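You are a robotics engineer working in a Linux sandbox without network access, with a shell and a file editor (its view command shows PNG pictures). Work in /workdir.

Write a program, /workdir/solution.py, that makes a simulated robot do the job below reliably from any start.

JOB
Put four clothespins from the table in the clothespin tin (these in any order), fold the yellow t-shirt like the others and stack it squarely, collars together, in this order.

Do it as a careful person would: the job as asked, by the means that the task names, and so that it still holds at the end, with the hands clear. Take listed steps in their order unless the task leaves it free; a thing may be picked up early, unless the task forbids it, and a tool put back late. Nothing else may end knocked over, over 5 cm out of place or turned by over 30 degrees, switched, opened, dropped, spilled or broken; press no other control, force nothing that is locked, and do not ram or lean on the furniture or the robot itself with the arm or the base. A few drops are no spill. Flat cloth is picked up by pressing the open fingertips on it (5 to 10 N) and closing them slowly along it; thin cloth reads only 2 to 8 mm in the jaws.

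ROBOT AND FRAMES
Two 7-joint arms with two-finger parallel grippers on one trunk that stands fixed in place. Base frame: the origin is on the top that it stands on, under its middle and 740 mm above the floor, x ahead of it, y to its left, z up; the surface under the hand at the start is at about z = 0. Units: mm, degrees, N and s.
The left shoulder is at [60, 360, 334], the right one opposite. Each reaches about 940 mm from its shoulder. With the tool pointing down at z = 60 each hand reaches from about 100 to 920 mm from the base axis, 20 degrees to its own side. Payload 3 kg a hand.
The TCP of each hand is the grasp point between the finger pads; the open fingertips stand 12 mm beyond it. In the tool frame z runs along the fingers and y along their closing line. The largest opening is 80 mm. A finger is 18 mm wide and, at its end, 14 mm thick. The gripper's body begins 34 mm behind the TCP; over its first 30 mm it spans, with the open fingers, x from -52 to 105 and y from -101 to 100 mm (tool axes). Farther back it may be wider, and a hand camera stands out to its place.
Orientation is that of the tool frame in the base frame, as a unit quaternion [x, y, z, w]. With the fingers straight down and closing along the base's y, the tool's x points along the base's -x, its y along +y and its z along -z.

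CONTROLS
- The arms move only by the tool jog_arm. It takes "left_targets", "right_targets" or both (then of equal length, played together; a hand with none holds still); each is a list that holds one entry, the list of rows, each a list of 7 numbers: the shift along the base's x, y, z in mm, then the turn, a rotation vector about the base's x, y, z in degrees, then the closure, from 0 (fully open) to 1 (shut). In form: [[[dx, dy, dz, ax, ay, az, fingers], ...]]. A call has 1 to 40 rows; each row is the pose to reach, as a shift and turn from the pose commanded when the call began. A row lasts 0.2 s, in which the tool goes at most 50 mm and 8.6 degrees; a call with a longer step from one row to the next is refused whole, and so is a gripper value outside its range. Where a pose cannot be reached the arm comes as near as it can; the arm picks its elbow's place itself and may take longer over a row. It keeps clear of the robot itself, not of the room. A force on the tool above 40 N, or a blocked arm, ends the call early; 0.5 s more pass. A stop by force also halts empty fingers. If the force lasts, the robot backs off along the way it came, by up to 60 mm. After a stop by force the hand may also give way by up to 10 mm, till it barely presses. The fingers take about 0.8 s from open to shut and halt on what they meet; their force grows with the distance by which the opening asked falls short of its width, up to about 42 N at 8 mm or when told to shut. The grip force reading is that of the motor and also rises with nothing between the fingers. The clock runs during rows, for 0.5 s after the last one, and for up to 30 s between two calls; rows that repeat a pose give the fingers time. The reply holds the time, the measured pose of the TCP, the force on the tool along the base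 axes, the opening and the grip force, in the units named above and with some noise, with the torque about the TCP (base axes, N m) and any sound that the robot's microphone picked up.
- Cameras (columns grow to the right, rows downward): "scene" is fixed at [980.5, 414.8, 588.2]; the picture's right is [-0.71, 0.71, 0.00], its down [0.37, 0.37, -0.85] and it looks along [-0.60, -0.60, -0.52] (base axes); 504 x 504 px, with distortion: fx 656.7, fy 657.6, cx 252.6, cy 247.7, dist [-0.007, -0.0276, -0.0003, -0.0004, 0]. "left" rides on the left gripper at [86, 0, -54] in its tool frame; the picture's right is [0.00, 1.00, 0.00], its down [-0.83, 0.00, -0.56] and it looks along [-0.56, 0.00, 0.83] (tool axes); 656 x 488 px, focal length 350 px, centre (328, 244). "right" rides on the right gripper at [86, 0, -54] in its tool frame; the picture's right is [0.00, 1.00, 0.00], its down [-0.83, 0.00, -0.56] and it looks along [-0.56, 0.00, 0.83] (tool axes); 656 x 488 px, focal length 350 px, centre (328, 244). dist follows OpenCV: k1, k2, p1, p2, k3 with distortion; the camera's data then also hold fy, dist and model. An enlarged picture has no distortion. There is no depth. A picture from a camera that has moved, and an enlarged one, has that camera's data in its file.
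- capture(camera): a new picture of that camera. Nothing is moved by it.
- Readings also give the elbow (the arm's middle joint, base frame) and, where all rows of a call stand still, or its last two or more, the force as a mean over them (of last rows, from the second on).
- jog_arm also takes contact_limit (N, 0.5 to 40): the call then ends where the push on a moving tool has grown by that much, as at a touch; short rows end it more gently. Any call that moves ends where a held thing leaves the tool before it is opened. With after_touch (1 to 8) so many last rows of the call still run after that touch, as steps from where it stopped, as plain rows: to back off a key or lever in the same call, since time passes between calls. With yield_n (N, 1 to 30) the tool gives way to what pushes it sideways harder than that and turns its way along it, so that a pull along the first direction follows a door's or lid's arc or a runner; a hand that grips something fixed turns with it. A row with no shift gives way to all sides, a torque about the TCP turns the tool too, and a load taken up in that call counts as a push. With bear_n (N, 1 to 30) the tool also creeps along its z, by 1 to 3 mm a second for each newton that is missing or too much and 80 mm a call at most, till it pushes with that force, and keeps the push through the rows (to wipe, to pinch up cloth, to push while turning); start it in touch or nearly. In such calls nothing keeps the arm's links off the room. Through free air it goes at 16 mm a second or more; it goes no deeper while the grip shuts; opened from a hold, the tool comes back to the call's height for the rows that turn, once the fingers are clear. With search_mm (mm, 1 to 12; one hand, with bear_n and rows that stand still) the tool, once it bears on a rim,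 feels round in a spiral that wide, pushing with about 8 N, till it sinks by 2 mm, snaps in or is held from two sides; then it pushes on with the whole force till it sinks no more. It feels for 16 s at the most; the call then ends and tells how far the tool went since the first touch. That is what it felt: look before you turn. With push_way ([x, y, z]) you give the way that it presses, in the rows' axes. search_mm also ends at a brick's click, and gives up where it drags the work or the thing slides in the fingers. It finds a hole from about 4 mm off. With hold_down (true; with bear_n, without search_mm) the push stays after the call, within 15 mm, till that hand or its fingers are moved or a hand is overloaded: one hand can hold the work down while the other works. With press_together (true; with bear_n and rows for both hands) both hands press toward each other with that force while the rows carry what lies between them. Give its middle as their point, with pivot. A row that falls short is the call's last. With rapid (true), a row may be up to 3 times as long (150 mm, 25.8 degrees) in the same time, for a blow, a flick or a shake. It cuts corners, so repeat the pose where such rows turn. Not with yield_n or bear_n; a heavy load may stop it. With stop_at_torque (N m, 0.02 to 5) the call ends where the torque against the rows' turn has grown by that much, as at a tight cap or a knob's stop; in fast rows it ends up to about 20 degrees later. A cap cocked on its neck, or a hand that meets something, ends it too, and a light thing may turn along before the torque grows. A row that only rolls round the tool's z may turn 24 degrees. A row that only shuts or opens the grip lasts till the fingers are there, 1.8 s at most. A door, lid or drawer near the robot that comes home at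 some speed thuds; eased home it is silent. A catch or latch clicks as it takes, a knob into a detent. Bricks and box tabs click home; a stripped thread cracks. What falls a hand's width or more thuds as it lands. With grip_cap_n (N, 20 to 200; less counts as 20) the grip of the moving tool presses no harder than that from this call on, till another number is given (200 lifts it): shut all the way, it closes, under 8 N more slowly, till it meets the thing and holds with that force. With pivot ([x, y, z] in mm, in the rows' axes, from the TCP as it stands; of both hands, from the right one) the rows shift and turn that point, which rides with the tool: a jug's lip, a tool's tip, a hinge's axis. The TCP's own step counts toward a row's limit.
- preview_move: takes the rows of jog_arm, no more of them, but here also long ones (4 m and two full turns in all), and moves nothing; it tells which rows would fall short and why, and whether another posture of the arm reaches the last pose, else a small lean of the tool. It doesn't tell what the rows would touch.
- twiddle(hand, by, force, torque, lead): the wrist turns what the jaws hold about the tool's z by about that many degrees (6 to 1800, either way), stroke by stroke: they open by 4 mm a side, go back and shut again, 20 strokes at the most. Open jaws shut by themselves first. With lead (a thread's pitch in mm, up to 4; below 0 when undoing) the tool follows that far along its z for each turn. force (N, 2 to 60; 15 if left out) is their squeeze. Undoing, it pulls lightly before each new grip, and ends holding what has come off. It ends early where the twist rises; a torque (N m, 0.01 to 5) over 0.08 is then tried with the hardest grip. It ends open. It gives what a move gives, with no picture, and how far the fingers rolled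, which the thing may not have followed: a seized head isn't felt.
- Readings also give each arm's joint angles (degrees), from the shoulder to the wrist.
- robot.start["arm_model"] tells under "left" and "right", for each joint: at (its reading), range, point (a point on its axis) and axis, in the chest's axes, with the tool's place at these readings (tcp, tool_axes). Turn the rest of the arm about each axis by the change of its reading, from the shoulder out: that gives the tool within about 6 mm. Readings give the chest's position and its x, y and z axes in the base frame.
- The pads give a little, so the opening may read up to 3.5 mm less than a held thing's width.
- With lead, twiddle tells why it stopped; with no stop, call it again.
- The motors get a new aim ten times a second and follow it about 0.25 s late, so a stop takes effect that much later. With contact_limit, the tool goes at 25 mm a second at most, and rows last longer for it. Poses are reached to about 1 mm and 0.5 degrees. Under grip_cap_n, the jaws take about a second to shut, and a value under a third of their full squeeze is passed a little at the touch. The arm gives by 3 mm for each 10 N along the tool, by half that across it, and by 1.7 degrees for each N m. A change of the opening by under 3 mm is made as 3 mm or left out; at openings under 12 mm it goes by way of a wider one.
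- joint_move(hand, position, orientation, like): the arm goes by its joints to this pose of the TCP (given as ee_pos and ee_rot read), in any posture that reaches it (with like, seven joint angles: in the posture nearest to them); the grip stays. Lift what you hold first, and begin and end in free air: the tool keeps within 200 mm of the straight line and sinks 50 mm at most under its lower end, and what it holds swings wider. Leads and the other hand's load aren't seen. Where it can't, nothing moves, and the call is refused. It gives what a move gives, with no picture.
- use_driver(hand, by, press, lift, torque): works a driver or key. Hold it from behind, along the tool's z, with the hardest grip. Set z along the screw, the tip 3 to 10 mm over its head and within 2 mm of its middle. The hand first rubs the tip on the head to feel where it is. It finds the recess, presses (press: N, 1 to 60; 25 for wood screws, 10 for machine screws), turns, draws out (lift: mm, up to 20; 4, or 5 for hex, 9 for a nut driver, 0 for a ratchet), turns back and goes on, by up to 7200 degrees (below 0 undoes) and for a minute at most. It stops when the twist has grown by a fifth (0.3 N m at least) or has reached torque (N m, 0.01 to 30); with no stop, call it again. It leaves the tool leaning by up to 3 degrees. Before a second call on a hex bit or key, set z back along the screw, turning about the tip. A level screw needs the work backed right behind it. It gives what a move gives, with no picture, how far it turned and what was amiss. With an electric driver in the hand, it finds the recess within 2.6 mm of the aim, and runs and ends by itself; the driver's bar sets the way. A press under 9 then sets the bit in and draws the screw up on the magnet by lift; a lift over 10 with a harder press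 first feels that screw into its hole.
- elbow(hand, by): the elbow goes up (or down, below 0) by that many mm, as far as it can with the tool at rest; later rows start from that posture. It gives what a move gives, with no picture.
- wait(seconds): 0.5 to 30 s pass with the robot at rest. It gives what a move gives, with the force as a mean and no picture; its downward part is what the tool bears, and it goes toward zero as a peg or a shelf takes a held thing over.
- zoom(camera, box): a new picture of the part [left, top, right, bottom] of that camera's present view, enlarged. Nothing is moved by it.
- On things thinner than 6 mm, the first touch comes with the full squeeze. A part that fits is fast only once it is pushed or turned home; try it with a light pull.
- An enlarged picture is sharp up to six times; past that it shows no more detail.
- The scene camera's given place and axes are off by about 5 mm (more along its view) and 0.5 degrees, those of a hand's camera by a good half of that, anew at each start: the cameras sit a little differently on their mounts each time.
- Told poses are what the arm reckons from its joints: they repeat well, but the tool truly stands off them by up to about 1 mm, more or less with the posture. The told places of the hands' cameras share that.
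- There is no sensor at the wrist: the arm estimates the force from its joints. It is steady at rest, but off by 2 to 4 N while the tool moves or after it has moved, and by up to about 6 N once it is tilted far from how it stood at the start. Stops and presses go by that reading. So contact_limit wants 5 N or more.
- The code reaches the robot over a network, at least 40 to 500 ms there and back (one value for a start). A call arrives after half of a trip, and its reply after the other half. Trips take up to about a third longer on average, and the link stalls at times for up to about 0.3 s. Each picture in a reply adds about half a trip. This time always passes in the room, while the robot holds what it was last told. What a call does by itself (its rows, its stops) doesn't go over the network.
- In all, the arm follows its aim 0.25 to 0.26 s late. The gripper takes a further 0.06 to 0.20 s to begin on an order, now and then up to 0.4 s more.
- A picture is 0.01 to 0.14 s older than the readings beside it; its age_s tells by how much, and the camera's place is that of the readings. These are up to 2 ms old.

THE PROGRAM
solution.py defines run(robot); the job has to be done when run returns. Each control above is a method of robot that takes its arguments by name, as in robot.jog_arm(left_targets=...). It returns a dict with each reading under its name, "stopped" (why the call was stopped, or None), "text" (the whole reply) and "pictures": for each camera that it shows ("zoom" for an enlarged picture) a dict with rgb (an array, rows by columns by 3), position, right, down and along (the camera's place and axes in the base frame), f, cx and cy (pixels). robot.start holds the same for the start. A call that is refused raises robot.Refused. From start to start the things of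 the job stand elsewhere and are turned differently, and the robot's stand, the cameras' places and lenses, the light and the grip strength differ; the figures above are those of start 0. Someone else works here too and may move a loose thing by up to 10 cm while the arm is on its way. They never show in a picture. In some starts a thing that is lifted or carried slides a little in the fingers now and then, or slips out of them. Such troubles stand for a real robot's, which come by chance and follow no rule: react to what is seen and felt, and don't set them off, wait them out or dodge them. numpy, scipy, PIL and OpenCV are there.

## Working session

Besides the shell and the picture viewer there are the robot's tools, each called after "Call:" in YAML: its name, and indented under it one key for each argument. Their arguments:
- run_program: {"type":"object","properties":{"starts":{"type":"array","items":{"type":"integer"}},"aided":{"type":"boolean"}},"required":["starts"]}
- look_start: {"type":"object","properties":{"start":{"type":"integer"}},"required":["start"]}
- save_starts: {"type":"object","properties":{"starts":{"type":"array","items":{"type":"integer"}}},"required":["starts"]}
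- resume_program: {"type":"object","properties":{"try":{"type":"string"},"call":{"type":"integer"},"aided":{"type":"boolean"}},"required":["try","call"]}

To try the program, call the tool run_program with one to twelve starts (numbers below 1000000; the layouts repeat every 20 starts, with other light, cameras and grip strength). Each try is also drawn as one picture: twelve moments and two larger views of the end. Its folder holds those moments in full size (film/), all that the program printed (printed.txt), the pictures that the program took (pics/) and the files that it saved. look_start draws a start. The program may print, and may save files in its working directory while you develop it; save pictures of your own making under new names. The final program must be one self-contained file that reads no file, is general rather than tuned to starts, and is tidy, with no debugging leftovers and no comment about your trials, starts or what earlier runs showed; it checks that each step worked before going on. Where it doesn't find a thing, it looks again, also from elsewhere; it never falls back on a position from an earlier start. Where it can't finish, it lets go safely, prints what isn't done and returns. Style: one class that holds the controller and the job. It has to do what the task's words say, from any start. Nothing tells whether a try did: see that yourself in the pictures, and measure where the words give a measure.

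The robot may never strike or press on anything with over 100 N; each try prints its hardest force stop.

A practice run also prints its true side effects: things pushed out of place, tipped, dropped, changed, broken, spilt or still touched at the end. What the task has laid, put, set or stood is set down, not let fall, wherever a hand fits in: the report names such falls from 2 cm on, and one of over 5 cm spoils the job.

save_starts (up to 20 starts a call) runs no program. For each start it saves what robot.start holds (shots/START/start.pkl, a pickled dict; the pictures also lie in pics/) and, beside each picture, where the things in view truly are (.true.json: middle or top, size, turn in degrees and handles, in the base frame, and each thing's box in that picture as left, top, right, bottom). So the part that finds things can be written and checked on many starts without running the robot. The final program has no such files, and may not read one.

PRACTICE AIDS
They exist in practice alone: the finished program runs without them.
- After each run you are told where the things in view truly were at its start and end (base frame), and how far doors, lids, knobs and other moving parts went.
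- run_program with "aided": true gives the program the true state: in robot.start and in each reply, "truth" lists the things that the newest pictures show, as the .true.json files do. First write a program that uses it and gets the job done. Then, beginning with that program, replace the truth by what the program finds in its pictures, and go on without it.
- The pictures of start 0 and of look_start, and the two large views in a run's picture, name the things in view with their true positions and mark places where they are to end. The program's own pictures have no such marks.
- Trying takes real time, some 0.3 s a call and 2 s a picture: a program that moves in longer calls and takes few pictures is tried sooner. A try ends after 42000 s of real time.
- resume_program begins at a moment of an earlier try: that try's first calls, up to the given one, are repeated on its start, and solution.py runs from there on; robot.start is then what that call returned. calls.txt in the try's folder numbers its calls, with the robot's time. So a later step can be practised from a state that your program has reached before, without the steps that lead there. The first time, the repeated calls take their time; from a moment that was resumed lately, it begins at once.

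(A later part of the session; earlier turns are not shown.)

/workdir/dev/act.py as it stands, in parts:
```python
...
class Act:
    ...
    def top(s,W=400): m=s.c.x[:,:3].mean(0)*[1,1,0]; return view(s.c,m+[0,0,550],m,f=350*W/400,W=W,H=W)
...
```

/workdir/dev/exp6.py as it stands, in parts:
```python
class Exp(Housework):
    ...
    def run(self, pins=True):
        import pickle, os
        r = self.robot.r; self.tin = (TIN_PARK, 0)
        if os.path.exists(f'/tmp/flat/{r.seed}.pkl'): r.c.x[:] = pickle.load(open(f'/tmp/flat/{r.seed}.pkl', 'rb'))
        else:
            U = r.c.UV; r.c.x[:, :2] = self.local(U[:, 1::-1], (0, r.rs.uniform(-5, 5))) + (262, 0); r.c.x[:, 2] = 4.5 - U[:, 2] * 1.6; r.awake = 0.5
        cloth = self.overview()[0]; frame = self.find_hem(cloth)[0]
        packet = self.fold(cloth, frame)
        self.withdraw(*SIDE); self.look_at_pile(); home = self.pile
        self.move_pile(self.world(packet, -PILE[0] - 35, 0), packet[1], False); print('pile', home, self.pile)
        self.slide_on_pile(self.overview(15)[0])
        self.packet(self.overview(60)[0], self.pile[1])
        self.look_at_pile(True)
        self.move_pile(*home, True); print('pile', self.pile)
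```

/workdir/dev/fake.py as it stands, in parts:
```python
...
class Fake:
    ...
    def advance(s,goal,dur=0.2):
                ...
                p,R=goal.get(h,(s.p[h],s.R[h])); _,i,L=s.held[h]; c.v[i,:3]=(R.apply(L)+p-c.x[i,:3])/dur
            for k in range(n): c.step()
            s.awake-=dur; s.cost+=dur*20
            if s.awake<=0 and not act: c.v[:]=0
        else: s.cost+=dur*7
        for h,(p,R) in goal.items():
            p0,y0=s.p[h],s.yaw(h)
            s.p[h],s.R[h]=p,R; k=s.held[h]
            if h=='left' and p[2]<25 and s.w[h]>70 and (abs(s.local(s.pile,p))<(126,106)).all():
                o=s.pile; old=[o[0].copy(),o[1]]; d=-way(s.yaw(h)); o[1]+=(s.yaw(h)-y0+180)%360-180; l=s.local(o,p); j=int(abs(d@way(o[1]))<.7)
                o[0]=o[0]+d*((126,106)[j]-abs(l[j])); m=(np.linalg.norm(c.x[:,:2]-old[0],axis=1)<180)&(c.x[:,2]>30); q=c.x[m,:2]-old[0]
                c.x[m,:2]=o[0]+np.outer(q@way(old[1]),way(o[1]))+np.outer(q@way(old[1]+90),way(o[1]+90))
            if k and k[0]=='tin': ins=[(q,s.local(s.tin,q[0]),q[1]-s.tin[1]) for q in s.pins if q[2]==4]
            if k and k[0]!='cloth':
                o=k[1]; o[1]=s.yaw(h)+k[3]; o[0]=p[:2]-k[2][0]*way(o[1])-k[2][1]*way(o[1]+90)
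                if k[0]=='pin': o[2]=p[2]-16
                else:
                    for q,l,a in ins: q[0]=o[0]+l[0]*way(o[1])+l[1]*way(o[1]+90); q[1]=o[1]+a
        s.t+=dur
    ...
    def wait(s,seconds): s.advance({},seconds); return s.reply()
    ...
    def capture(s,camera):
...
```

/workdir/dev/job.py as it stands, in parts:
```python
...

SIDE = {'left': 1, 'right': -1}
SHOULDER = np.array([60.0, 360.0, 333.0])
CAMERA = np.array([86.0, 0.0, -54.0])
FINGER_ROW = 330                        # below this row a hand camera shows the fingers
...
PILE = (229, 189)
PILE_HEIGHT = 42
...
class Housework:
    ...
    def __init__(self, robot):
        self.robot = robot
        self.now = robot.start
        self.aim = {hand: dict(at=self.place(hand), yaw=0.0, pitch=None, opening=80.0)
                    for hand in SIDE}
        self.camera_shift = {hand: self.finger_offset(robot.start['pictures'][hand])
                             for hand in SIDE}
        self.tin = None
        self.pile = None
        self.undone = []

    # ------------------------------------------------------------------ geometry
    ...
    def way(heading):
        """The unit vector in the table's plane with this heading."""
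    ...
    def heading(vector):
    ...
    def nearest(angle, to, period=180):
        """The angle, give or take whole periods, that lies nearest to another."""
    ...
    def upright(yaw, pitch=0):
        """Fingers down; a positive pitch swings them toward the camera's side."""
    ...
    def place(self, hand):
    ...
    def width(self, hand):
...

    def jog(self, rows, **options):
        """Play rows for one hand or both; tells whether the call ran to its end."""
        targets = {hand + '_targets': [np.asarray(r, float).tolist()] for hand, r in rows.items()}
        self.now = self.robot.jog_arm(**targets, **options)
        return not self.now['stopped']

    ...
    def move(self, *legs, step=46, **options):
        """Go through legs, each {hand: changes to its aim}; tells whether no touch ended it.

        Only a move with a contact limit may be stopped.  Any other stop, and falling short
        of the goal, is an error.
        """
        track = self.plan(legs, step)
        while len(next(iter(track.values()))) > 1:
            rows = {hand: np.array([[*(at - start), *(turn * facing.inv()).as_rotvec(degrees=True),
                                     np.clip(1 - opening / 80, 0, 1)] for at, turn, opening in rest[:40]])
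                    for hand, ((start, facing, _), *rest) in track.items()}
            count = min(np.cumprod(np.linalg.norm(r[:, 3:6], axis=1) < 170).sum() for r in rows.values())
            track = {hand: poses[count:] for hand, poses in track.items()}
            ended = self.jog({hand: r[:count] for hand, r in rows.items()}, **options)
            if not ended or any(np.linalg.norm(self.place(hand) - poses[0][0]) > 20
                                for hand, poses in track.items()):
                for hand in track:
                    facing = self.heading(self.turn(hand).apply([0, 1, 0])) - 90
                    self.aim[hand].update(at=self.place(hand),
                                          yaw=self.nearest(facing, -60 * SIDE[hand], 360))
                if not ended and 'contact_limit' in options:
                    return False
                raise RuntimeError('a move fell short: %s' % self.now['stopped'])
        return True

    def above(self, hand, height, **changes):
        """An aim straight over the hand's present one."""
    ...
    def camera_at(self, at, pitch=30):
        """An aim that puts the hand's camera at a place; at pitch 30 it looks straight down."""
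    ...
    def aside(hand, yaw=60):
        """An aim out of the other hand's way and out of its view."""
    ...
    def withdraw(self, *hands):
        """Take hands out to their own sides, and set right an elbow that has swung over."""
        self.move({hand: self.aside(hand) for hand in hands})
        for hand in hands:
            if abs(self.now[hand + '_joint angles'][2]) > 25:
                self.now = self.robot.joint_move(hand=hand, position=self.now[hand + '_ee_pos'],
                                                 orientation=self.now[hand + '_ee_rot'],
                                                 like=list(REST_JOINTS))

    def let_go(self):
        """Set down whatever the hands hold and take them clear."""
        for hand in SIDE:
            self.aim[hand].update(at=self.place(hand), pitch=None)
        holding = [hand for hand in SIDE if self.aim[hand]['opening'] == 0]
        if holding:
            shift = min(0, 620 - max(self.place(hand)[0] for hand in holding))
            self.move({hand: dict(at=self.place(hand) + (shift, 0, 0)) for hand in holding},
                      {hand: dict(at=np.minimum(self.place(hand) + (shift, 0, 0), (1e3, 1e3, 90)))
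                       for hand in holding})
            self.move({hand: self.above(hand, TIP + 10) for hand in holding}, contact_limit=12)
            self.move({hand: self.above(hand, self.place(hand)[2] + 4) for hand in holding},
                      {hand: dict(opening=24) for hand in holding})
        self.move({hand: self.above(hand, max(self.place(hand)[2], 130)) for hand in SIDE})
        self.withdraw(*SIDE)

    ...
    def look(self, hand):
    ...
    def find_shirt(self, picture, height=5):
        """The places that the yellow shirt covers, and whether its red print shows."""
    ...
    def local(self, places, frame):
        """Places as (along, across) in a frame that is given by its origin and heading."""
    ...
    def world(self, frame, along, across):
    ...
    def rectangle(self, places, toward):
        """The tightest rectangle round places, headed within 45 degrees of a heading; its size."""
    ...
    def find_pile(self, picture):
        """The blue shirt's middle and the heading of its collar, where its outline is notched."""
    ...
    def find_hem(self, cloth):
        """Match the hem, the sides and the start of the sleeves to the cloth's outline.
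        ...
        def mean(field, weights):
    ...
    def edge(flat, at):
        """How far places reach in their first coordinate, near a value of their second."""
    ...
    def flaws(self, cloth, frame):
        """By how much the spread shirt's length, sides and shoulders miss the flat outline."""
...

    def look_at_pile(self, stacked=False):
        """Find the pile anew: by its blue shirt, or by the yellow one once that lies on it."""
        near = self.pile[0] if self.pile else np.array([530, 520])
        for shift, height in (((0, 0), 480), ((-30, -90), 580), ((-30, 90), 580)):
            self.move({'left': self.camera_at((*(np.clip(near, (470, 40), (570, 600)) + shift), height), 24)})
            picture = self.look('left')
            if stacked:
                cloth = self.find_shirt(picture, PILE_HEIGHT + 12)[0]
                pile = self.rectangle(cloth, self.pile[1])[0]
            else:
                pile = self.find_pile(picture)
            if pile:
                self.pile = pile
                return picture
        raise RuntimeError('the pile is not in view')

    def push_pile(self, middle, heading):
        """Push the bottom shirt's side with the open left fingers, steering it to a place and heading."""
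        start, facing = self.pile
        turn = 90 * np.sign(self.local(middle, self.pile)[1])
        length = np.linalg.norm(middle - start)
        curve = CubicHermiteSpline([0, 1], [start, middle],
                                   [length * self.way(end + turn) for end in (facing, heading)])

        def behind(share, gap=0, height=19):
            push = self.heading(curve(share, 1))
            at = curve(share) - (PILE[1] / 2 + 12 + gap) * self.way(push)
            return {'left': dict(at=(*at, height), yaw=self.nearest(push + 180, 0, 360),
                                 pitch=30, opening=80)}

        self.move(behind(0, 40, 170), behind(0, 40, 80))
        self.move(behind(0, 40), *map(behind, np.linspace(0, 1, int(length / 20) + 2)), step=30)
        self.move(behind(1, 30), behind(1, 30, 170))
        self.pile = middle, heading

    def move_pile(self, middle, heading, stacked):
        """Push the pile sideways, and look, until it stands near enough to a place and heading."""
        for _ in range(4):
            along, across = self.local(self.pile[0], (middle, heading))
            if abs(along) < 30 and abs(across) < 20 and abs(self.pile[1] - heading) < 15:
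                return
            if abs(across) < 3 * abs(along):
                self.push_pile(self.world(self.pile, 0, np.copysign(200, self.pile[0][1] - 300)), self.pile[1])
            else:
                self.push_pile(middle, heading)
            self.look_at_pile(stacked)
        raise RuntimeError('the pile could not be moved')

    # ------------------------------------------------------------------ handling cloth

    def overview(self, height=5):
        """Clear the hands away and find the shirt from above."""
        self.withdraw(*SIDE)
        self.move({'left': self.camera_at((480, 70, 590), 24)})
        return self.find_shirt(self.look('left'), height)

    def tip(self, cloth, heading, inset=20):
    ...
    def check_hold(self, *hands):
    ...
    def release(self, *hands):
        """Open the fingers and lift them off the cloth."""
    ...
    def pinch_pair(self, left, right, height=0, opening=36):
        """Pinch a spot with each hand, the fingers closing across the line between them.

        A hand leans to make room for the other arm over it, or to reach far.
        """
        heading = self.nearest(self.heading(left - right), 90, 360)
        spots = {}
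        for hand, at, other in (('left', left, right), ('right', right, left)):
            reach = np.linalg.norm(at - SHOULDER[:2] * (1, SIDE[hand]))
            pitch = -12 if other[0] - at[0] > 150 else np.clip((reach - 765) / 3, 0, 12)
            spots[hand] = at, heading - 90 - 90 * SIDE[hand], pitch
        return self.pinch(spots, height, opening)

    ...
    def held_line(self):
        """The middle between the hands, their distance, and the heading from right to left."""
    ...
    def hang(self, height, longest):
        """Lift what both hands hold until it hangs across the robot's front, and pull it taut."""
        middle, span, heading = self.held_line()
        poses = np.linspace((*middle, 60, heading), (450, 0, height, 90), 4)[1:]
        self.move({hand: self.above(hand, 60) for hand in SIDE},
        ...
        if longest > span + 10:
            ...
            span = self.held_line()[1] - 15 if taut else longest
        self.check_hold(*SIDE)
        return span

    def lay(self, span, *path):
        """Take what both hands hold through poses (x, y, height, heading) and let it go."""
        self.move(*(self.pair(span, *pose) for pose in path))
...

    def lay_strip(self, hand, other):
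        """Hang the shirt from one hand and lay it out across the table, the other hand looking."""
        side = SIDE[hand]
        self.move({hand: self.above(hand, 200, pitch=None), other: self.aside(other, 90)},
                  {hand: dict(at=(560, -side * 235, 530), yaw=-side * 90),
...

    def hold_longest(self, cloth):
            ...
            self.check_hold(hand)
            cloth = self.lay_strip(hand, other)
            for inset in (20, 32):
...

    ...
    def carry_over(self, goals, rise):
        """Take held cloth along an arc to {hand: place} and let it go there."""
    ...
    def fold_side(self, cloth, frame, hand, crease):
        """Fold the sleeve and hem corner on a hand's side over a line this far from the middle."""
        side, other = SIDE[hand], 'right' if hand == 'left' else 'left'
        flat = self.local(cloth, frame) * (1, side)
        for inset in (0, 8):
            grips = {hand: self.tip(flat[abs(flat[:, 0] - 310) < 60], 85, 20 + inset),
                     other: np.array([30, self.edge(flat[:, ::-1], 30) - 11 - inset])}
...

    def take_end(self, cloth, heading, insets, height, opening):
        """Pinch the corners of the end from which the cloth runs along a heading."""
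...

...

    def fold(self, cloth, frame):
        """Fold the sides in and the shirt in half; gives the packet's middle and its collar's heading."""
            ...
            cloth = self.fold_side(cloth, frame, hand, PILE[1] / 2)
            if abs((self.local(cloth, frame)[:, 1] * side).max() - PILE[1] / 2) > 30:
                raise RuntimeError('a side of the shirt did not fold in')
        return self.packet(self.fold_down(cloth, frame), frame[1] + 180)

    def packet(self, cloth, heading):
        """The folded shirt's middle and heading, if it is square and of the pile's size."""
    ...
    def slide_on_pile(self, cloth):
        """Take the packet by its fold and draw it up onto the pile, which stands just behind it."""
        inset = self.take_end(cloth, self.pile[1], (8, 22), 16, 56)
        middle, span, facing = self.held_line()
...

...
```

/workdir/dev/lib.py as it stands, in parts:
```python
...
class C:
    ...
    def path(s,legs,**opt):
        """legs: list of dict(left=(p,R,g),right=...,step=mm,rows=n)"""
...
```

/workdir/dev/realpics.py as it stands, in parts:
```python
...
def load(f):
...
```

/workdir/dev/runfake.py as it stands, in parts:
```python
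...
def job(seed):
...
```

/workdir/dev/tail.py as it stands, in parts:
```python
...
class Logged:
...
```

View /tmp/a.png

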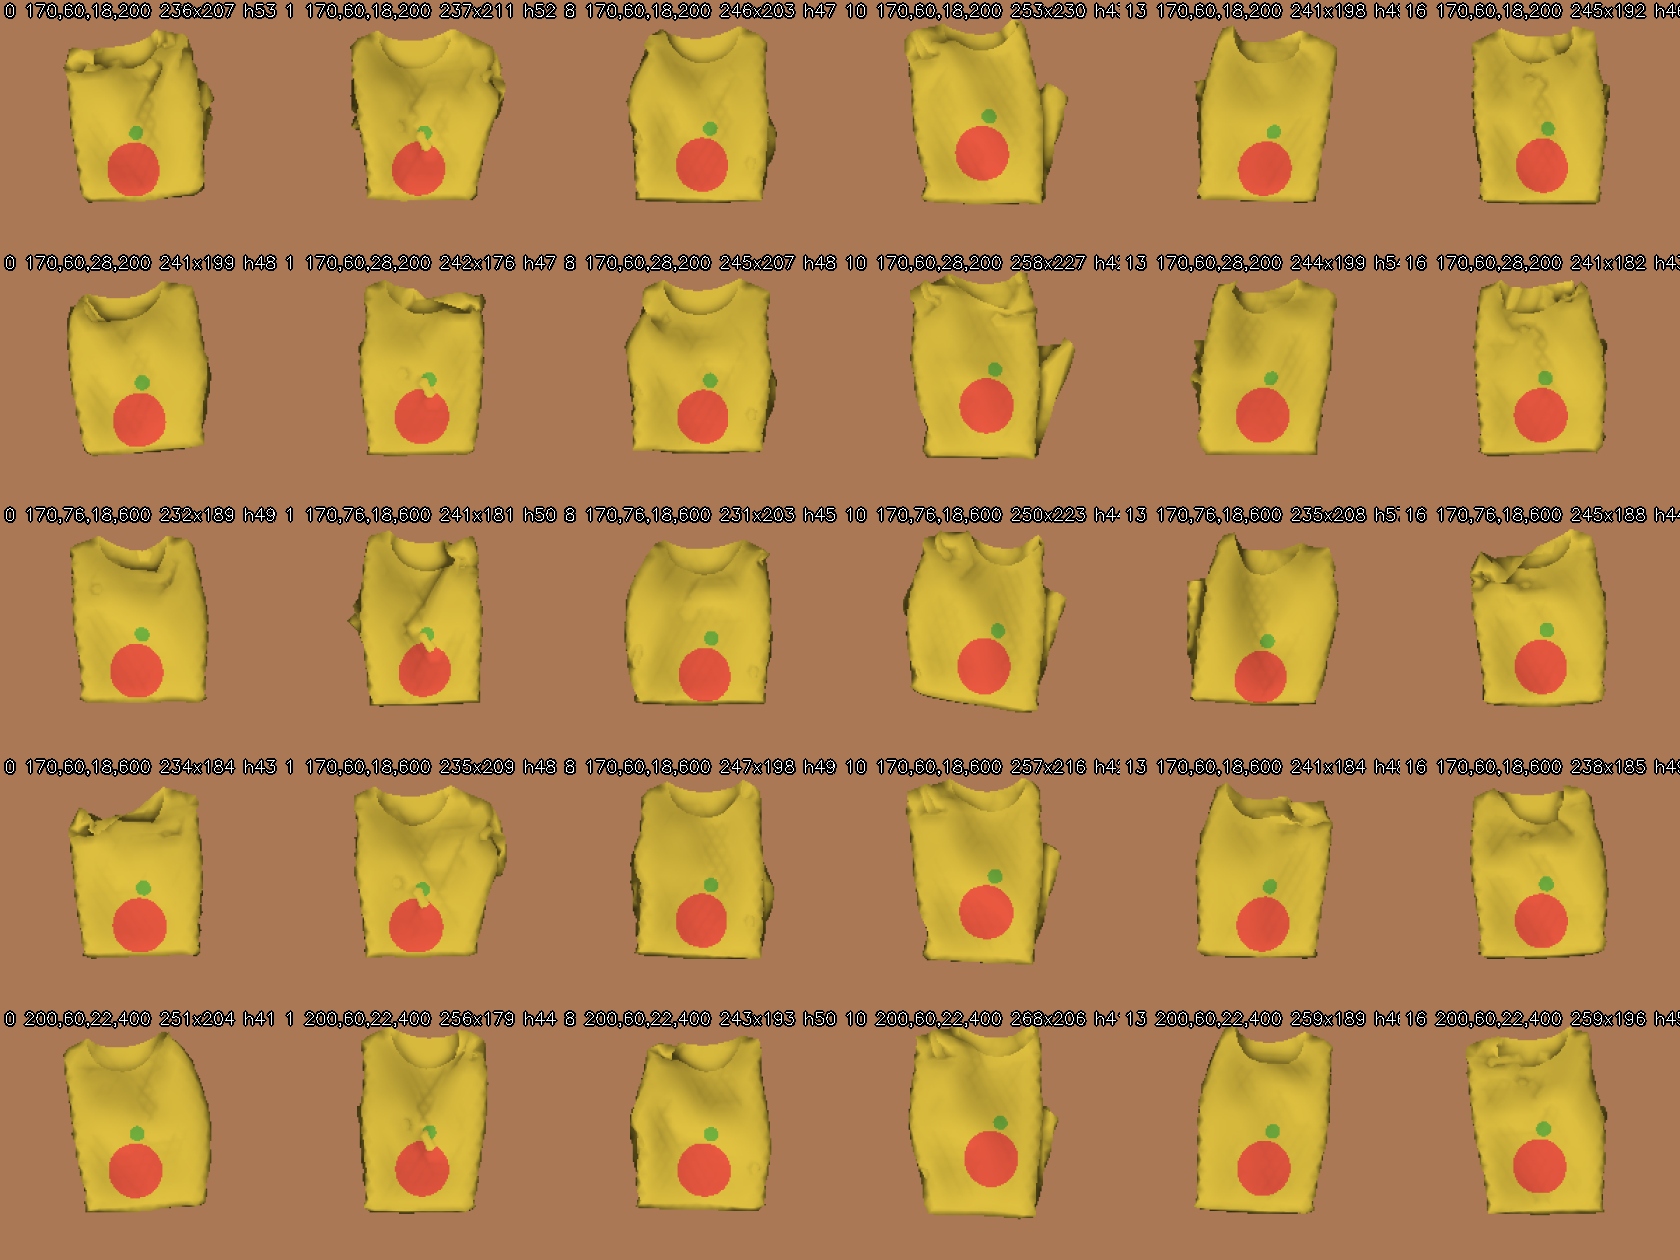

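```bash
cd /workdir; python3 - <<'E'
s=open('dev/job.py').read()
def rep(a,b,n=1):
    global s
    assert s.count(a)>=1,a
    s=s.replace(a,b)
rep('''        self.aim = {hand: dict(at=self.place(hand), yaw=0.0, pitch=None, opening=80.0)
                    for hand in SIDE}
''','''        self.aim = {hand: dict(self.present(hand), opening=80.0) for hand in SIDE}
''')
rep('''    def jog(self, rows''','''    def present(self, hand):
        """The aim that keeps a hand where it is."""
        facing = self.heading(self.turn(hand).apply([0, 1, 0])) - 90
        return dict(at=self.place(hand), yaw=self.nearest(facing, -60 * SIDE[hand], 360), pitch=None)

    def jog(self, rows''')
rep('''                    facing = self.heading(self.turn(hand).apply([0, 1, 0])) - 90
                    self.aim[hand].update(at=self.place(hand),
                                          yaw=self.nearest(facing, -60 * SIDE[hand], 360))
''','''                    self.aim[hand].update(self.present(hand), pitch=self.aim[hand]['pitch'])
''')
rep('''            self.aim[hand].update(at=self.place(hand), pitch=None)
        holding''','''            self.aim[hand].update(self.present(hand))
        holding''')
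a=s.index("    def look_at_pile"); b=s.index("    # ------------------------------------------------------------------ handling cloth")
s=s[:a]+'''    def look_at_pile(self):
        """Find the pile anew: by its blue shirt, or by the yellow one once that lies on it."""
        near = self.pile[0] if self.pile else np.array([530, 520])
        self.withdraw('right')
        for shift, height in (((0, 0), 480), ((-30, -90), 570), ((-30, 90), 570)):
            over = np.clip(near, (470, 70), (550, 600)) + shift
            self.move({'left': self.camera_at((*over, height), 24)})
            picture = self.look('left')
            if self.stacked:
                pile = self.rectangle(self.find_shirt(picture, PILE_HEIGHT + 15)[0], self.pile[1])[0]
            else:
                pile = self.find_pile(picture)
            if pile:
                self.pile = pile
                return
        raise RuntimeError('the pile is not in view')

    def push_pile(self, hand, middle, heading):
        """Push the bottom shirt's side with open fingers, steering it to a place and heading."""
        start, facing = self.pile
        turn = 90 * np.sign(self.local(middle, self.pile)[1])
        length = np.linalg.norm(middle - start)
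        curve = CubicHermiteSpline([0, 1], [start, middle],
                                   [length * self.way(end + turn) for end in (facing, heading)])

        def behind(share, gap=0, height=19):
            push = self.heading(curve(share, 1))
            at = curve(share) - (PILE[1] / 2 + 12 + gap) * self.way(push)
            return {hand: dict(at=(*at, height), yaw=self.nearest(push + 180, 0, 360),
                               pitch=33, opening=80)}

        self.withdraw(OTHER[hand])
        self.move(behind(0, 40, 190), behind(0, 40, 80))
        self.move(behind(0, 40), *map(behind, np.linspace(0, 1, int(length / 20) + 2)), step=30)
        self.move(behind(1, 30), behind(1, 30, 190))
        self.pile = middle, heading

    def move_pile(self, middle, heading):
        """Push the pile sideways, and look, until it stands near enough to a place and heading."""
        for _ in range(6):
            self.look_at_pile()
            along, across = self.local(self.pile[0], (middle, heading))
            if abs(along) < 24 and abs(across) < 18 and abs(self.pile[1] - heading) < 12:
                return
            goal = middle, heading
            if abs(across) < max(18, 3 * abs(along)):
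                goal = self.world(self.pile, 0, np.copysign(200, self.pile[0][1] - 300)), self.pile[1]
            if self.pile[0][1] > min(goal[0][1], 190):
                self.push_pile('left', *goal)
            elif goal[0][1] < 300:
                self.push_pile('right', *goal)
            else:
                self.push_pile('right', np.array([(self.pile[0][0] + middle[0]) / 2, 250]), 180)
        raise RuntimeError('the pile could not be moved')

'''+s[b:]
rep('''SIDE = {'left': 1, 'right': -1}
''','''SIDE = {'left': 1, 'right': -1}
OTHER = {'left': 'right', 'right': 'left'}
''')
rep("        self.undone = []\n","        self.stacked = False\n")
rep('''    def overview(self, height=5):
        """Clear the hands away and find the shirt from above."""
        self.withdraw(*SIDE)
        self.move({'left': self.camera_at((480, 70, 590), 24)})
''','''    def overview(self, height=5, view=(480, 70, 590)):
        """Clear the hands away and find the shirt from above."""
        self.withdraw(*SIDE)
        self.move({'left': self.camera_at(view, 24)})
''')
rep('''        A hand leans to make room for the other arm over it, or to reach far.''','''        A hand leans to make room for the other arm beside or over it, or to reach far.''')
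rep('''            pitch = -12 if other[0] - at[0] > 150 else np.clip((reach - 765) / 3, 0, 12)
''','''            crowded = other[0] - at[0] > 150 or np.linalg.norm(other - at) < 170
            pitch = -12 if crowded else np.clip((reach - 765) / 3, 0, 12)
''')
rep('''    def lay_strip(self, hand, other):''','''    def lay_strip(self, hand):''')
rep('''        side = SIDE[hand]
        self.move({hand: self.above(hand, 200''','''        side, other = SIDE[hand], OTHER[hand]
        self.move({hand: self.above(hand, 200''')
rep("self.lay_strip(hand, other)","self.lay_strip(hand)")
rep('''side, other = SIDE[hand], 'right' if hand == 'left' else 'left'
''','''side, other = SIDE[hand], OTHER[hand]
''')
rep("85, 20 + inset)","85, 14 + inset)")
a=s.index("    def take_end"); b=s.index("    def fold(self")
s=s[:a]+'''    def take_end(self, cloth, heading, span, insets, height, opening):
        """Pinch the corners of the end from which the cloth runs along a heading."""
        frame = np.zeros(2), heading
        flat = self.local(cloth, frame)
        middle = np.median(flat[flat[:, 0] < flat[:, 0].min() + 100, 1])
        ends = [-self.edge(flat * (-1, 1), middle + 64 * side) for side in (1, -1)]
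        for inset in insets:
            spots = [self.world(frame, inset + end, middle + span / 2 * side)
                     for end, side in zip(ends, (1, -1))]
            if self.pinch_pair(*sorted(spots, key=lambda spot: -spot[1]), height, opening):
                return inset
        raise RuntimeError('the fingers missed the end of the shirt')

    def fold_down(self, cloth, frame):
        """Take the shoulders and bring the collar over to the hem, so that the front lies on top."""
        length = np.ptp(self.local(cloth, frame)[:, 0])
        self.take_end(cloth, frame[1] + 180, 140, (24, 32), 10, 44)
        crease = length - PILE[0] + 6
        grip = self.local(self.held_line()[0], frame)[0]
        self.carry_over({hand: np.r_[self.place(hand)[:2] - 2 * (grip - crease) * self.way(frame[1]), 36]
                         for hand in SIDE}, 160)
        return self.overview(15, (380, 70, 520))[0]

'''+s[b:]
rep("self.take_end(cloth, self.pile[1], (8, 22), 16, 56)","self.take_end(cloth, self.pile[1], 150, (12, 24), 16, 56)")
rep('''        self.check_hold(*SIDE)
        self.release(*SIDE)

    def run(self):''','''        self.check_hold(*SIDE)
        self.release(*SIDE)
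        self.stacked = True

    def run(self):''')
open('dev/job.py','w').write(s)

s=open('dev/fake.py').read()
rep("if h=='left' and p[2]<25 and s.w[h]>70 and","if p[2]<25 and s.w[h]>70 and")
rep("m=(np.linalg.norm(c.x[:,:2]-old[0],axis=1)<180)&(c.x[:,2]>30)","m=np.full(c.nv,np.linalg.norm(c.x[:,:2].mean(0)-old[0])<70)")
open('dev/fake.py','w').write(s)
s=open('dev/exp6.py').read()
a=s.index("        self.withdraw(*SIDE); self.look_at_pile()")
s=s[:a]+'''        self.look_at_pile(); home = self.pile
        self.move_pile(self.world(packet, -PILE[0] - 50, 0), packet[1]); print('pile', home, self.pile)
        self.slide_on_pile(self.overview(15, (420, 70, 540))[0])
        self.packet(self.overview(60, (550, 70, 480))[0], self.pile[1])
        self.move_pile(*home); print('pile', self.pile, r.pile)
'''
open('dev/exp6.py','w').write(s)
E
export OMP_NUM_THREADS=1; rm -f /tmp/a.png; time python3 dev/runfake.py exp6 "[0,1,8,13]" | grep -v ' gap [23]'
```

```text
--- 1 t=23 cost 3min
Traceback (most recent call last):
  File "/workdir/dev/runfake.py", line 12, in job
    try: G['Exp'](G['Logged'](r)).run(pins)
         ~~~~~~~~~~~~~~~~~~~~~~~~~~~~^^^^^^
  File "/tmp/fakesol.py", line 897, in run
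    packet = self.fold(cloth, frame)
  File "/tmp/fakesol.py", line 822, in fold
    raise RuntimeError('a side of the shirt did not fold in')
RuntimeError: a side of the shirt did not fold in

--- 0 t=208 cost 28min
PACKET (array([293.,  -8.]), np.float64(183.57633447647095)) [230. 183.] 0.87
 true [-139.  403.] [119. 636.] top 49.0 neck [ 60. 569.]
pile (array([486., 477.]), np.float64(157.01129150390625)) (array([576.,   9.]), np.float64(183.71528887748718))
PACKET (array([576.,   5.]), np.float64(183.69138646125793)) [230. 211.] 0.82
 true [-118. -104.] [118. 112.] top 85.0 neck [89. 31.]
Traceback (most recent call last):
  File "/workdir/dev/runfake.py", line 12, in job
    try: G['Exp'](G['Logged'](r)).run(pins)
         ~~~~~~~~~~~~~~~~~~~~~~~~~~~~^^^^^^
  File "/tmp/fakesol.py", line 902, in run
    self.move_pile(*home); print('pile', self.pile, r.pile)
    ~~~~~~~~~~~~~~^^^^^^^
  File "/tmp/fakesol.py", line 574, in move_pile
    raise RuntimeError('the pile could not be moved')
RuntimeError: the pile could not be moved

22 slack right -3 [ 268. -113.  136.] {'j6': 14, 'j7': -56, 'd': 212}
33 slack left -18 [466. 348.  19.] {'j6': -31, 'j7': -171, 'd': 356}
--- 8 t=209 cost 29min
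PACKET (array([303., -11.]), np.float64(180.0)) [230. 210.] 0.85
 true [-153.  409.] [110. 653.] top 46.0 neck [ 73. 581.]
pile (array([533., 487.]), np.float64(152.57125854492188)) (array([587., -12.]), np.float64(180.0))
PACKET (array([591., -24.]), np.float64(180.0)) [226. 204.] 0.87
 true [-120.  -90.] [110. 133.] top 84.0 neck [95.  8.]
Traceback (most recent call last):
  File "/workdir/dev/runfake.py", line 12, in job
    try: G['Exp'](G['Logged'](r)).run(pins)
         ~~~~~~~~~~~~~~~~~~~~~~~~~~~~^^^^^^
  File "/tmp/fakesol.py", line 902, in run
    self.move_pile(*home); print('pile', self.pile, r.pile)
    ~~~~~~~~~~~~~~^^^^^^^
  File "/tmp/fakesol.py", line 574, in move_pile
    raise RuntimeError('the pile could not be moved')
RuntimeError: the pile could not be moved

8 gap 16 [551.  15. 124.] [301.  34. 124.]
33 slack left -12 [528. 249.  19.] {'j6': -29, 'j7': -162, 'd': 412}
--- 13 t=150 cost 21min
PACKET (array([319., -11.]), np.float64(180.0)) [226. 186.] 0.89
 true [121. 502.] [353. 692.] top 50.0 neck [333. 600.]
pile (array([573., 577.]), np.float64(178.09085083007812)) (array([599., -12.]), np.float64(180.0))
PACKET (array([604., -15.]), np.float64(181.1017061471939)) [225. 204.] 0.87
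 true [-119.  -97.] [110. 116.] top 87.0 neck [92. -7.]
pile (array([574., 571.]), np.float64(177.83892822265625)) [array([567., 577.]), np.float64(176.99901701209228), 0]

real	0m48.588s
user	1m17.225s
sys	0m0.318s
```

View /tmp/a.png

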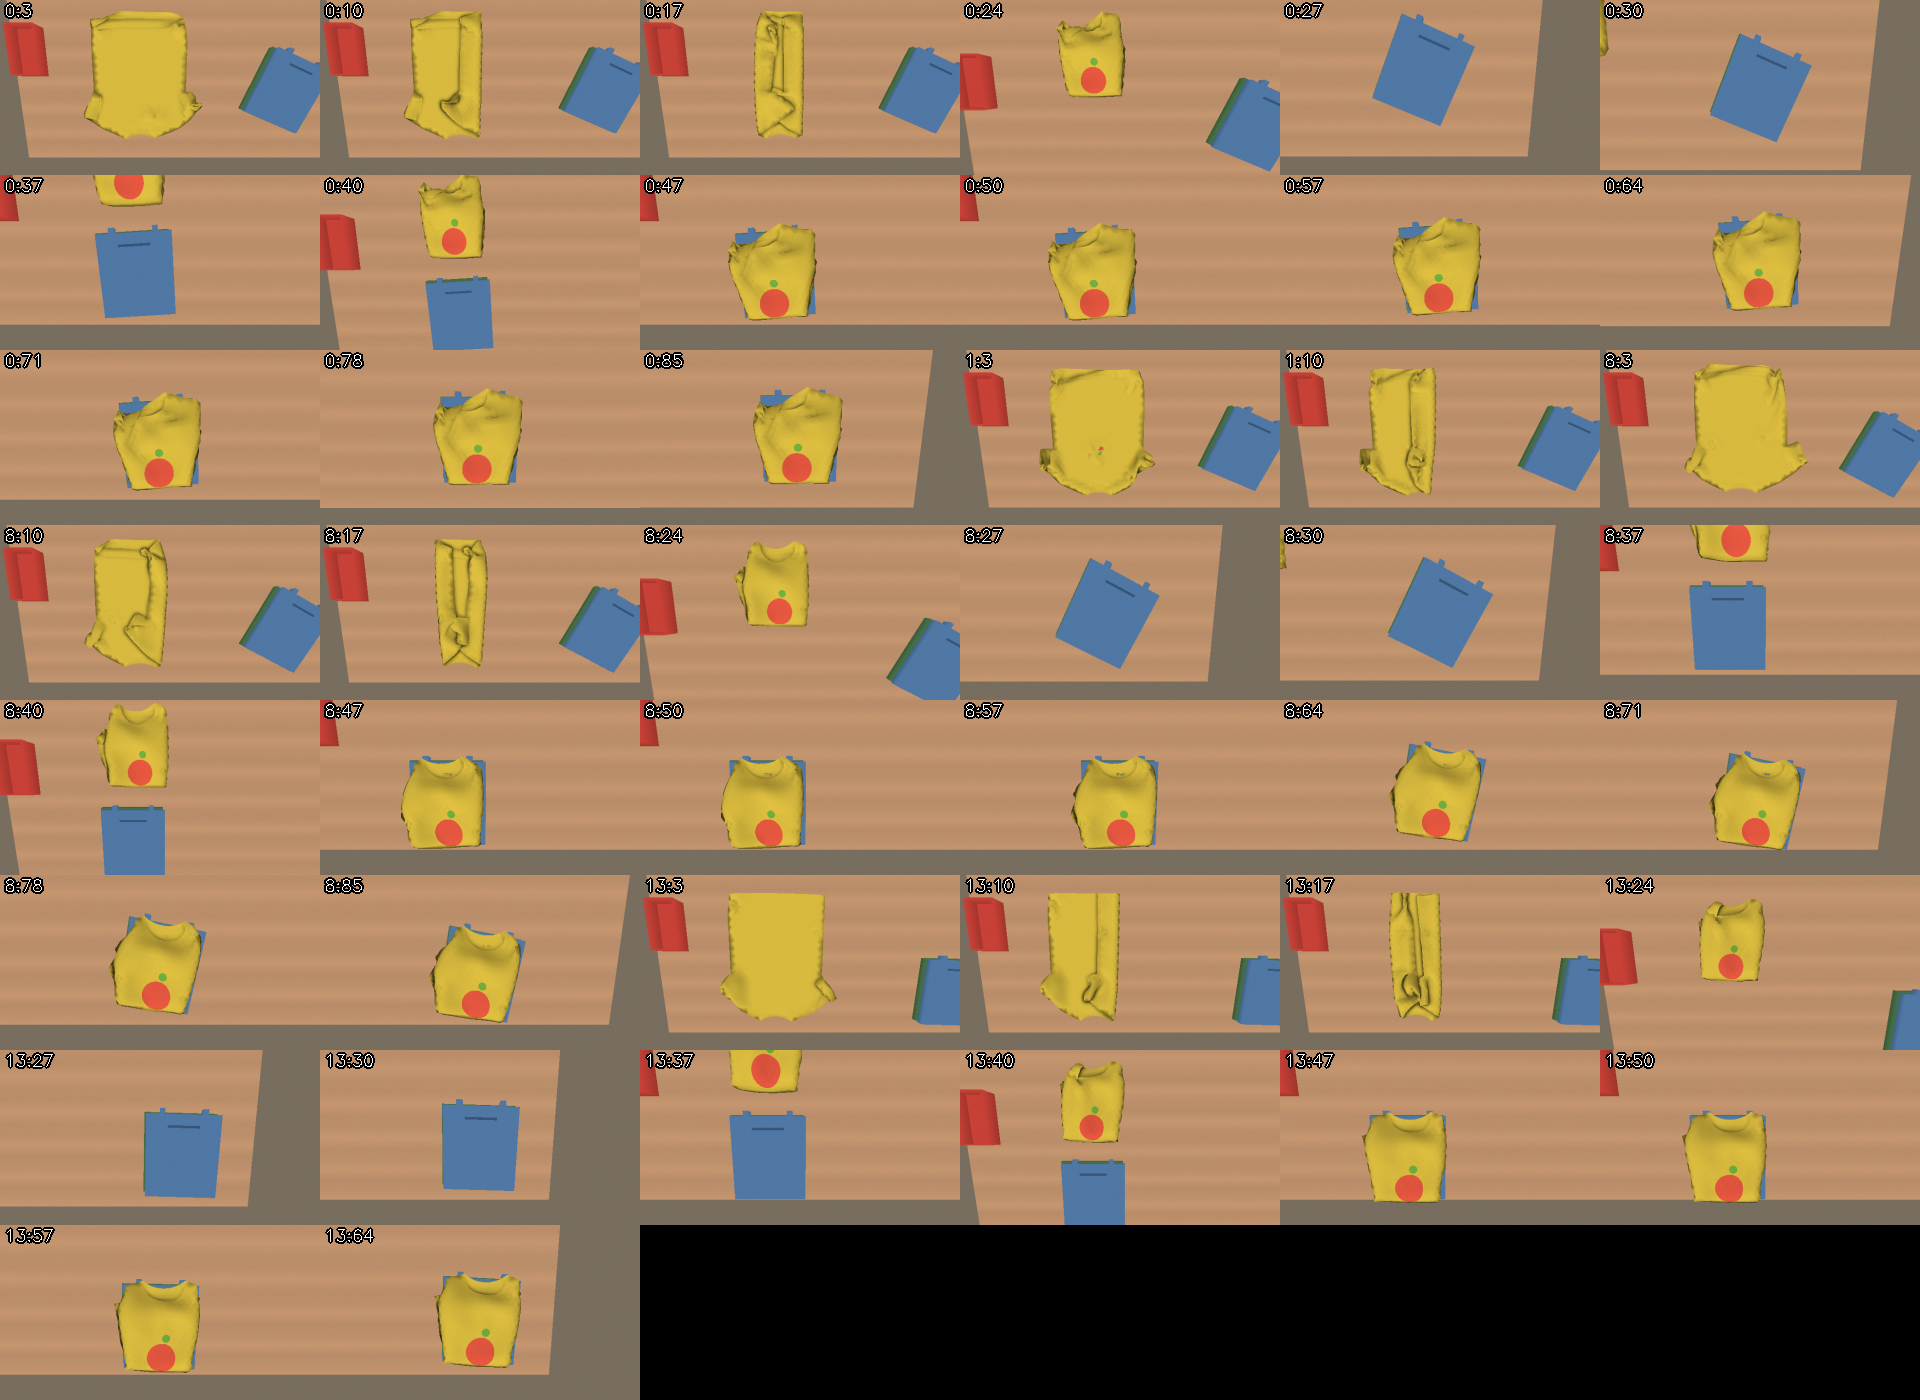

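```bash
cd /workdir; python3 - <<'E'
s=open('dev/job.py').read()
def rep(a,b,n=1):
    global s
    assert s.count(a)>=1,a
    s=s.replace(a,b)
a=s.index("    def push_pile"); b=s.index("    # ------------------------------------------------------------------ handling cloth")
s=s[:a]+'''    def push_pile(self, middle, heading):
        """Push the bottom shirt's side with open fingers, steering it toward a place and heading.

        A push from the right begins with the right hand, and then ends where that hand's reach does.
        """
        start, facing = self.pile
        turn = 90 * np.sign(self.local(middle, self.pile)[1])
        length = np.linalg.norm(middle - start)
        curve = CubicHermiteSpline([0, 1], [start, middle],
                                   [length * self.way(end + turn) for end in (facing, heading)])
        hand = 'right' if start[1] < min(middle[1], 190) else 'left'
        shares = [share for share in np.linspace(0, 1, int(length / 20) + 2)
                  if hand == 'left' or curve(share)[1] < 250]

        def behind(share, gap=0, height=19):
            push = self.heading(curve(share, 1))
            at = curve(share) - (PILE[1] / 2 + 12 + gap) * self.way(push)
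            return {hand: dict(at=(*at, height), yaw=self.nearest(push + 180, 0, 360),
                               pitch=30, opening=80)}

        self.withdraw(OTHER[hand])
        self.move(behind(0, 40, 190), behind(0, 40, 80))
        self.move(behind(0, 40), *map(behind, shares), step=30)
        self.move(behind(shares[-1], 30), behind(shares[-1], 30, 190))
        self.pile = curve(shares[-1]), self.nearest(self.heading(curve(shares[-1], 1)) - turn, 180, 360)
        self.look_at_pile()

    def move_pile(self, middle, heading):
        """Push the pile sideways until it is seen to stand near enough to a place and heading."""
        for _ in range(6):
            along, across = self.local(self.pile[0], (middle, heading))
            if abs(along) < 24 and abs(across) < 18 and abs(self.pile[1] - heading) < 12:
                return
            if abs(across) > max(18, abs(along) * (1 if abs(across) > 150 else 2)):
                self.push_pile(middle, heading)
            else:
                self.push_pile(self.world(self.pile, 0, np.copysign(170, self.pile[0][1] - 300)), self.pile[1])
        raise RuntimeError('the pile could not be moved')

'''+s[b:]
rep('''            if abs((self.local(cloth, frame)[:, 1] * side).max() - PILE[1] / 2) > 30:
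''','''            if (self.local(cloth, frame)[:, 1] * side).max() > PILE[1] / 2 + 30:
''')
rep('''        """Take hands out to their own sides, and set right an elbow that has swung over."""
        self.move({hand: self.aside(hand) for hand in hands})
''','''        """Take hands out to their own sides, and set right an elbow that has swung over."""
        hands = [hand for hand in hands if np.linalg.norm(self.place(hand) - self.aside(hand)['at']) > 5]
        if hands:
            self.move({hand: self.aside(hand) for hand in hands})
''')
open('dev/job.py','w').write(s)
E
export OMP_NUM_THREADS=1; rm -f /tmp/a.png; time python3 dev/runfake.py exp6 "[0,1,8,16]" | grep -v ' gap [23]'; sed -n 90,98p runs/008_start3/calls.txt | cut -c1-200; grep -n '^#9[3-7] ' runs/008_start3/printed.txt | cut -c1-330; grep -n 'tin' runs/008_start3/printed.txt | tail -5 | cut -c1-200
```

```text
--- 1 t=191 cost 26min
PACKET (array([323.,   1.]), np.float64(177.0643310546875)) [225. 212.] 0.83
 true [-138.  392.] [101. 623.] top 57.0 neck [ 93. 556.]
pile (array([512., 476.]), np.float64(157.38013458251953)) (array([606., -15.]), np.float64(177.1375961303711))
PACKET (array([602.,  -6.]), np.float64(178.63607025146484)) [238. 285.] 0.75
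 true [-116. -163.] [123. 137.] top 101.0 neck [111. -22.]
Traceback (most recent call last):
  File "/workdir/dev/runfake.py", line 12, in job
    try: G['Exp'](G['Logged'](r)).run(pins)
         ~~~~~~~~~~~~~~~~~~~~~~~~~~~~^^^^^^
  File "/tmp/fakesol.py", line 905, in run
    self.move_pile(*home); print('pile', self.pile, r.pile)
    ~~~~~~~~~~~~~~^^^^^^^
  File "/tmp/fakesol.py", line 577, in move_pile
    raise RuntimeError('the pile could not be moved')
RuntimeError: the pile could not be moved

28 slack left -6 [502. 326.  19.] {'j6': -27, 'j7': -166, 'd': 381}
50 slack left -7 [471. 378.  19.] {'j6': -27, 'j7': -189, 'd': 355}
51 slack left -9 [460. 350.  19.] {'j6': -28, 'j7': -188, 'd': 348}
65 slack right -8 [411.   2. 194.] {'j6': 8, 'j7': 115, 'd': 357}
67 slack right -5 [408.  20.  39.] {'j6': -27, 'j7': -181, 'd': 385}
73 slack left -7 [471. 378.  19.] {'j6': -27, 'j7': -189, 'd': 355}
74 slack left -9 [460. 350.  19.] {'j6': -28, 'j7': -188, 'd': 348}
--- 0 t=133 cost 20min
PACKET (array([293.,  -8.]), np.float64(183.57633447647095)) [230. 183.] 0.87
 true [-139.  403.] [119. 636.] top 49.0 neck [ 60. 569.]
pile (array([486., 477.]), np.float64(157.01129150390625)) (array([576.,   9.]), np.float64(183.6329505443573))
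PACKET (array([577.,   3.]), np.float64(180.0)) [234. 206.] 0.82
 true [-118. -104.] [118. 111.] top 87.0 neck [89. 29.]
pile (array([491., 470.]), np.float64(156.37062072753906)) [array([492., 473.]), np.float64(155.62348169904425), 0]

22 slack right -3 [ 268. -113.  136.] {'j6': 14, 'j7': -56, 'd': 212}
28 slack left -9 [466. 348.  19.] {'j6': -28, 'j7': -171, 'd': 354}
51 slack left -9 [432. 351.  19.] {'j6': -28, 'j7': -184, 'd': 325}
--- 8 t=135 cost 20min
PACKET (array([303., -11.]), np.float64(180.0)) [230. 210.] 0.85
 true [-153.  409.] [110. 653.] top 46.0 neck [ 73. 581.]
pile (array([533., 487.]), np.float64(152.57125854492188)) (array([587., -12.]), np.float64(180.0))
PACKET (array([591., -22.]), np.float64(180.0)) [226. 208.] 0.87
 true [-120.  -95.] [112. 130.] top 84.0 neck [97.  1.]
pile (array([534., 472.]), np.float64(152.10273361206055)) [array([536., 485.]), np.float64(150.5971131033293), 0]

8 gap 16 [551.  15. 124.] [301.  34. 124.]
50 slack left -13 [484. 392.  19.] {'j6': -29, 'j7': -175, 'd': 399}
--- 16 t=135 cost 20min
PACKET (array([308.,  -3.]), np.float64(176.69812774658203)) [235. 226.] 0.83
 true [-78. 416.] [177. 657.] top 45.0 neck [151. 552.]
pile (array([489., 503.]), np.float64(164.98163604736328)) (array([590., -21.]), np.float64(176.8201675415039))
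PACKET (array([586., -21.]), np.float64(176.633544921875)) [243. 209.] 0.87
 true [-120. -103.] [126. 135.] top 84.0 neck [112.   2.]
pile (array([496., 495.]), np.float64(169.9920196533203)) [array([496., 500.]), np.float64(166.86489398015158), 0]

14 gap 13 [299. -52.  26.] [550.  -0.  26.]
15 gap 14 [316. -12. 125.] [543. -35. 125.]
28 slack left -5 [498. 315.  19.] {'j6': -27, 'j7': -167, 'd': 378}
90 226.3 s jog_arm
91 228.3 s jog_arm
92 234.2 s jog_arm
93 236.5 s jog_arm
94 240.1 s jog_arm
95 240.5 s capture
96 241.1 s zoom
97 245.7 s jog_arm
98 253.3 s jog_arm
99:#93 lay jog_arm real22 t=236.5 3r  L[264. 159. 107.] w39.8 F[ 0. -2. -1.] j[ 39. -11.   7. 173.   4.  23. -48.] R[ 265. -140.  107.] w40.0 F[ 0. -2. -1.] j[ 24. -11.  29. 173.  17.  19. -54.]  
100:#94 overview jog_arm real8 t=240.1 12r  L[538.  70. 506.] w39.8 F[ 0. -2. -1.] j[ 26.  18.   1.  67.  12. 117.  30.] R[ 390. -390.  290.] w40.0 F[-1. -2. -2.] j[-31. -41.  26. 159.  19.  60. -81.]  
101:#95 overview capture real2 own [[261, -140, 2], [257, 174, 9], [584, 232, 12], [603, -185, 10]] neck [657.0, 30.0, 2.0] open 0.92 {'centre': [465.0, 26.0, 5.0], 'corners': [[603.0, -185.0, 10.0], [584.0, 232.0, 12.0], [246.0, 175.0, 11.0], [261.0, -140.0, 2.0]], 'top_z': 38.0}
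103:#96 run zoom real2 
104:#97 pinch jog_arm real29 t=245.7 14r  L[602. 156.  19.] w33.7 F[ 0. -2. -0.] j[ 16.  37.   4. 118.  -6.  25. -63.] R[ 612. -112.   20.] w37.1 F[ 1. -1. -1.] j[ -8.  46.  31. 110. -40.  35. -42.]  
55:#54 slide_tin jog_arm real4 t=98.8 1r {'contact_limit': 8} R[ 347. -170.   48.] w24.4 F[ 1. -3. -1.] j[  0.  13.  24. 162. -37.   8.  -7.]  
56:#55 slide_tin jog_arm real6 t=100.3 1r  R[ 347. -170.   48.] w2.7 F[ 1. -2. -1.] j[  0.  13.  24. 162. -37.   8.  -7.]  
57:#56 slide_tin jog_arm real22 t=104.1 13r  R[ 365. -310.   46.] w23.7 F[ 1. -1. -0.] j[ -5.   9.   8. 169. -21.   3.  24.]  
58:#57 slide_tin jog_arm real6 t=106.2 6r  R[ 457. -310.  246.] w23.7 F[-2. -2.  0.] j[-13.  -5.  19. 135.   4.  73.   3.]  
59:#58 slide_tin capture real3 own [[558, 167, 2], [501, 167, 1], [460, 261, 1], [548, 85, 5]] neck [398.0, 172.0, 2.0] open 0.21 {'centre': [489.0, 167.0, 34.0], 'corners': [[596.0, 147.0, 13.0], [49
real	0m46.943s
user	1m30.446s
sys	0m0.335s
```

```bash
cd /workdir; cat > dev/exp8.py <<'E'


class Exp(Housework):
    def __init__(self, robot):
        sys.path.insert(0, '/workdir/dev')
        from realpics import load
        first = {hand: load(f'/workdir/runs/008_start3/pics/000_{hand}.png') for hand in SIDE}
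        robot.start = dict(robot.start, pictures=first)
        if 'left_ee_pos' not in robot.start: robot.start = dict(robot.wait(seconds=0.5), pictures=first)
        super().__init__(robot)
        for hand in SIDE: self.aim[hand]['opening'] = float(round(self.width(hand)))
        self.tin = np.array([365., -347]), 0

    def packet(self, cloth, heading):
        fr, size = self.rectangle(cloth, heading); print('PACKET', fr, size, round(len(cloth) * 4 / size.prod(), 2)); return fr

    def overview(self, *a):
        out = super().overview(*a); self.robot.capture(camera='scene'); return out

    def pinch(self, *a, **k):
        print('PINCH', a); ok = super().pinch(*a, **k); self.robot.capture(camera='left'); self.robot.capture(camera='right'); return ok

    def release(self, *hands):
        self.robot.capture(camera='left'); self.robot.capture(camera='scene'); super().release(*hands)

    def check_pair(self):
        for span in (140, 125, 110):
            for pitch in (0, -12):
                for x, z in ((660, 18), (470, 190), (240, 36)):
                    rows = {h + '_targets': [[[*(np.array([x, SIDE[h] * span / 2, z]) - self.place(h)), *(self.upright(-90 * SIDE[h], pitch) * self.turn(h).inv()).as_rotvec(degrees=True), 0.5]]] for h in SIDE}
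                    try: print('PREVIEW', span, pitch, x, self.robot.r.preview_move(**rows)['text'][:300])
                    except Exception as e: print('PREVIEW', e)

    def run(self):
        try:
            self.withdraw(*SIDE); self.check_pair()
            cloth = self.overview()[0]; frame, rating = self.find_hem(cloth); print('HEM', frame, rating, self.flaws(cloth, frame))
            packet = self.fold(cloth, frame)
            self.look_at_pile(); home = self.pile
            self.move_pile(self.world(packet, -PILE[0] - 50, 0), packet[1]); print('pile', home, self.pile)
            self.slide_on_pile(self.overview(15, (420, 70, 540))[0])
            self.packet(self.overview(60, (550, 70, 480))[0], self.pile[1])
            self.look_at_pile(); self.move_pile(*home); print('pile', self.pile)
            self.withdraw(*SIDE)
        except Exception:
            import traceback; traceback.print_exc(file=sys.stdout)


def run(robot):
    Exp(Logged(robot)).run()
E
cat dev/realpics.py; cat dev/job.py dev/tail.py dev/exp8.py > solution.py; python3 -c "import solution"
```

```text
import sys,json,glob,pickle,cv2,numpy as np;sys.path.insert(0,'/workdir/dev')
def load(f):
    j=json.load(open(f[:-4]+'.json')); p={k:(np.array(v) if isinstance(v,list) else v) for k,v in j.items()}; p['rgb']=cv2.imread(f)[...,::-1].copy(); return p
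class R:
    def __init__(s,k=0): s.start=pickle.load(open(f'/workdir/shots/{k}/start.pkl','rb'))
```

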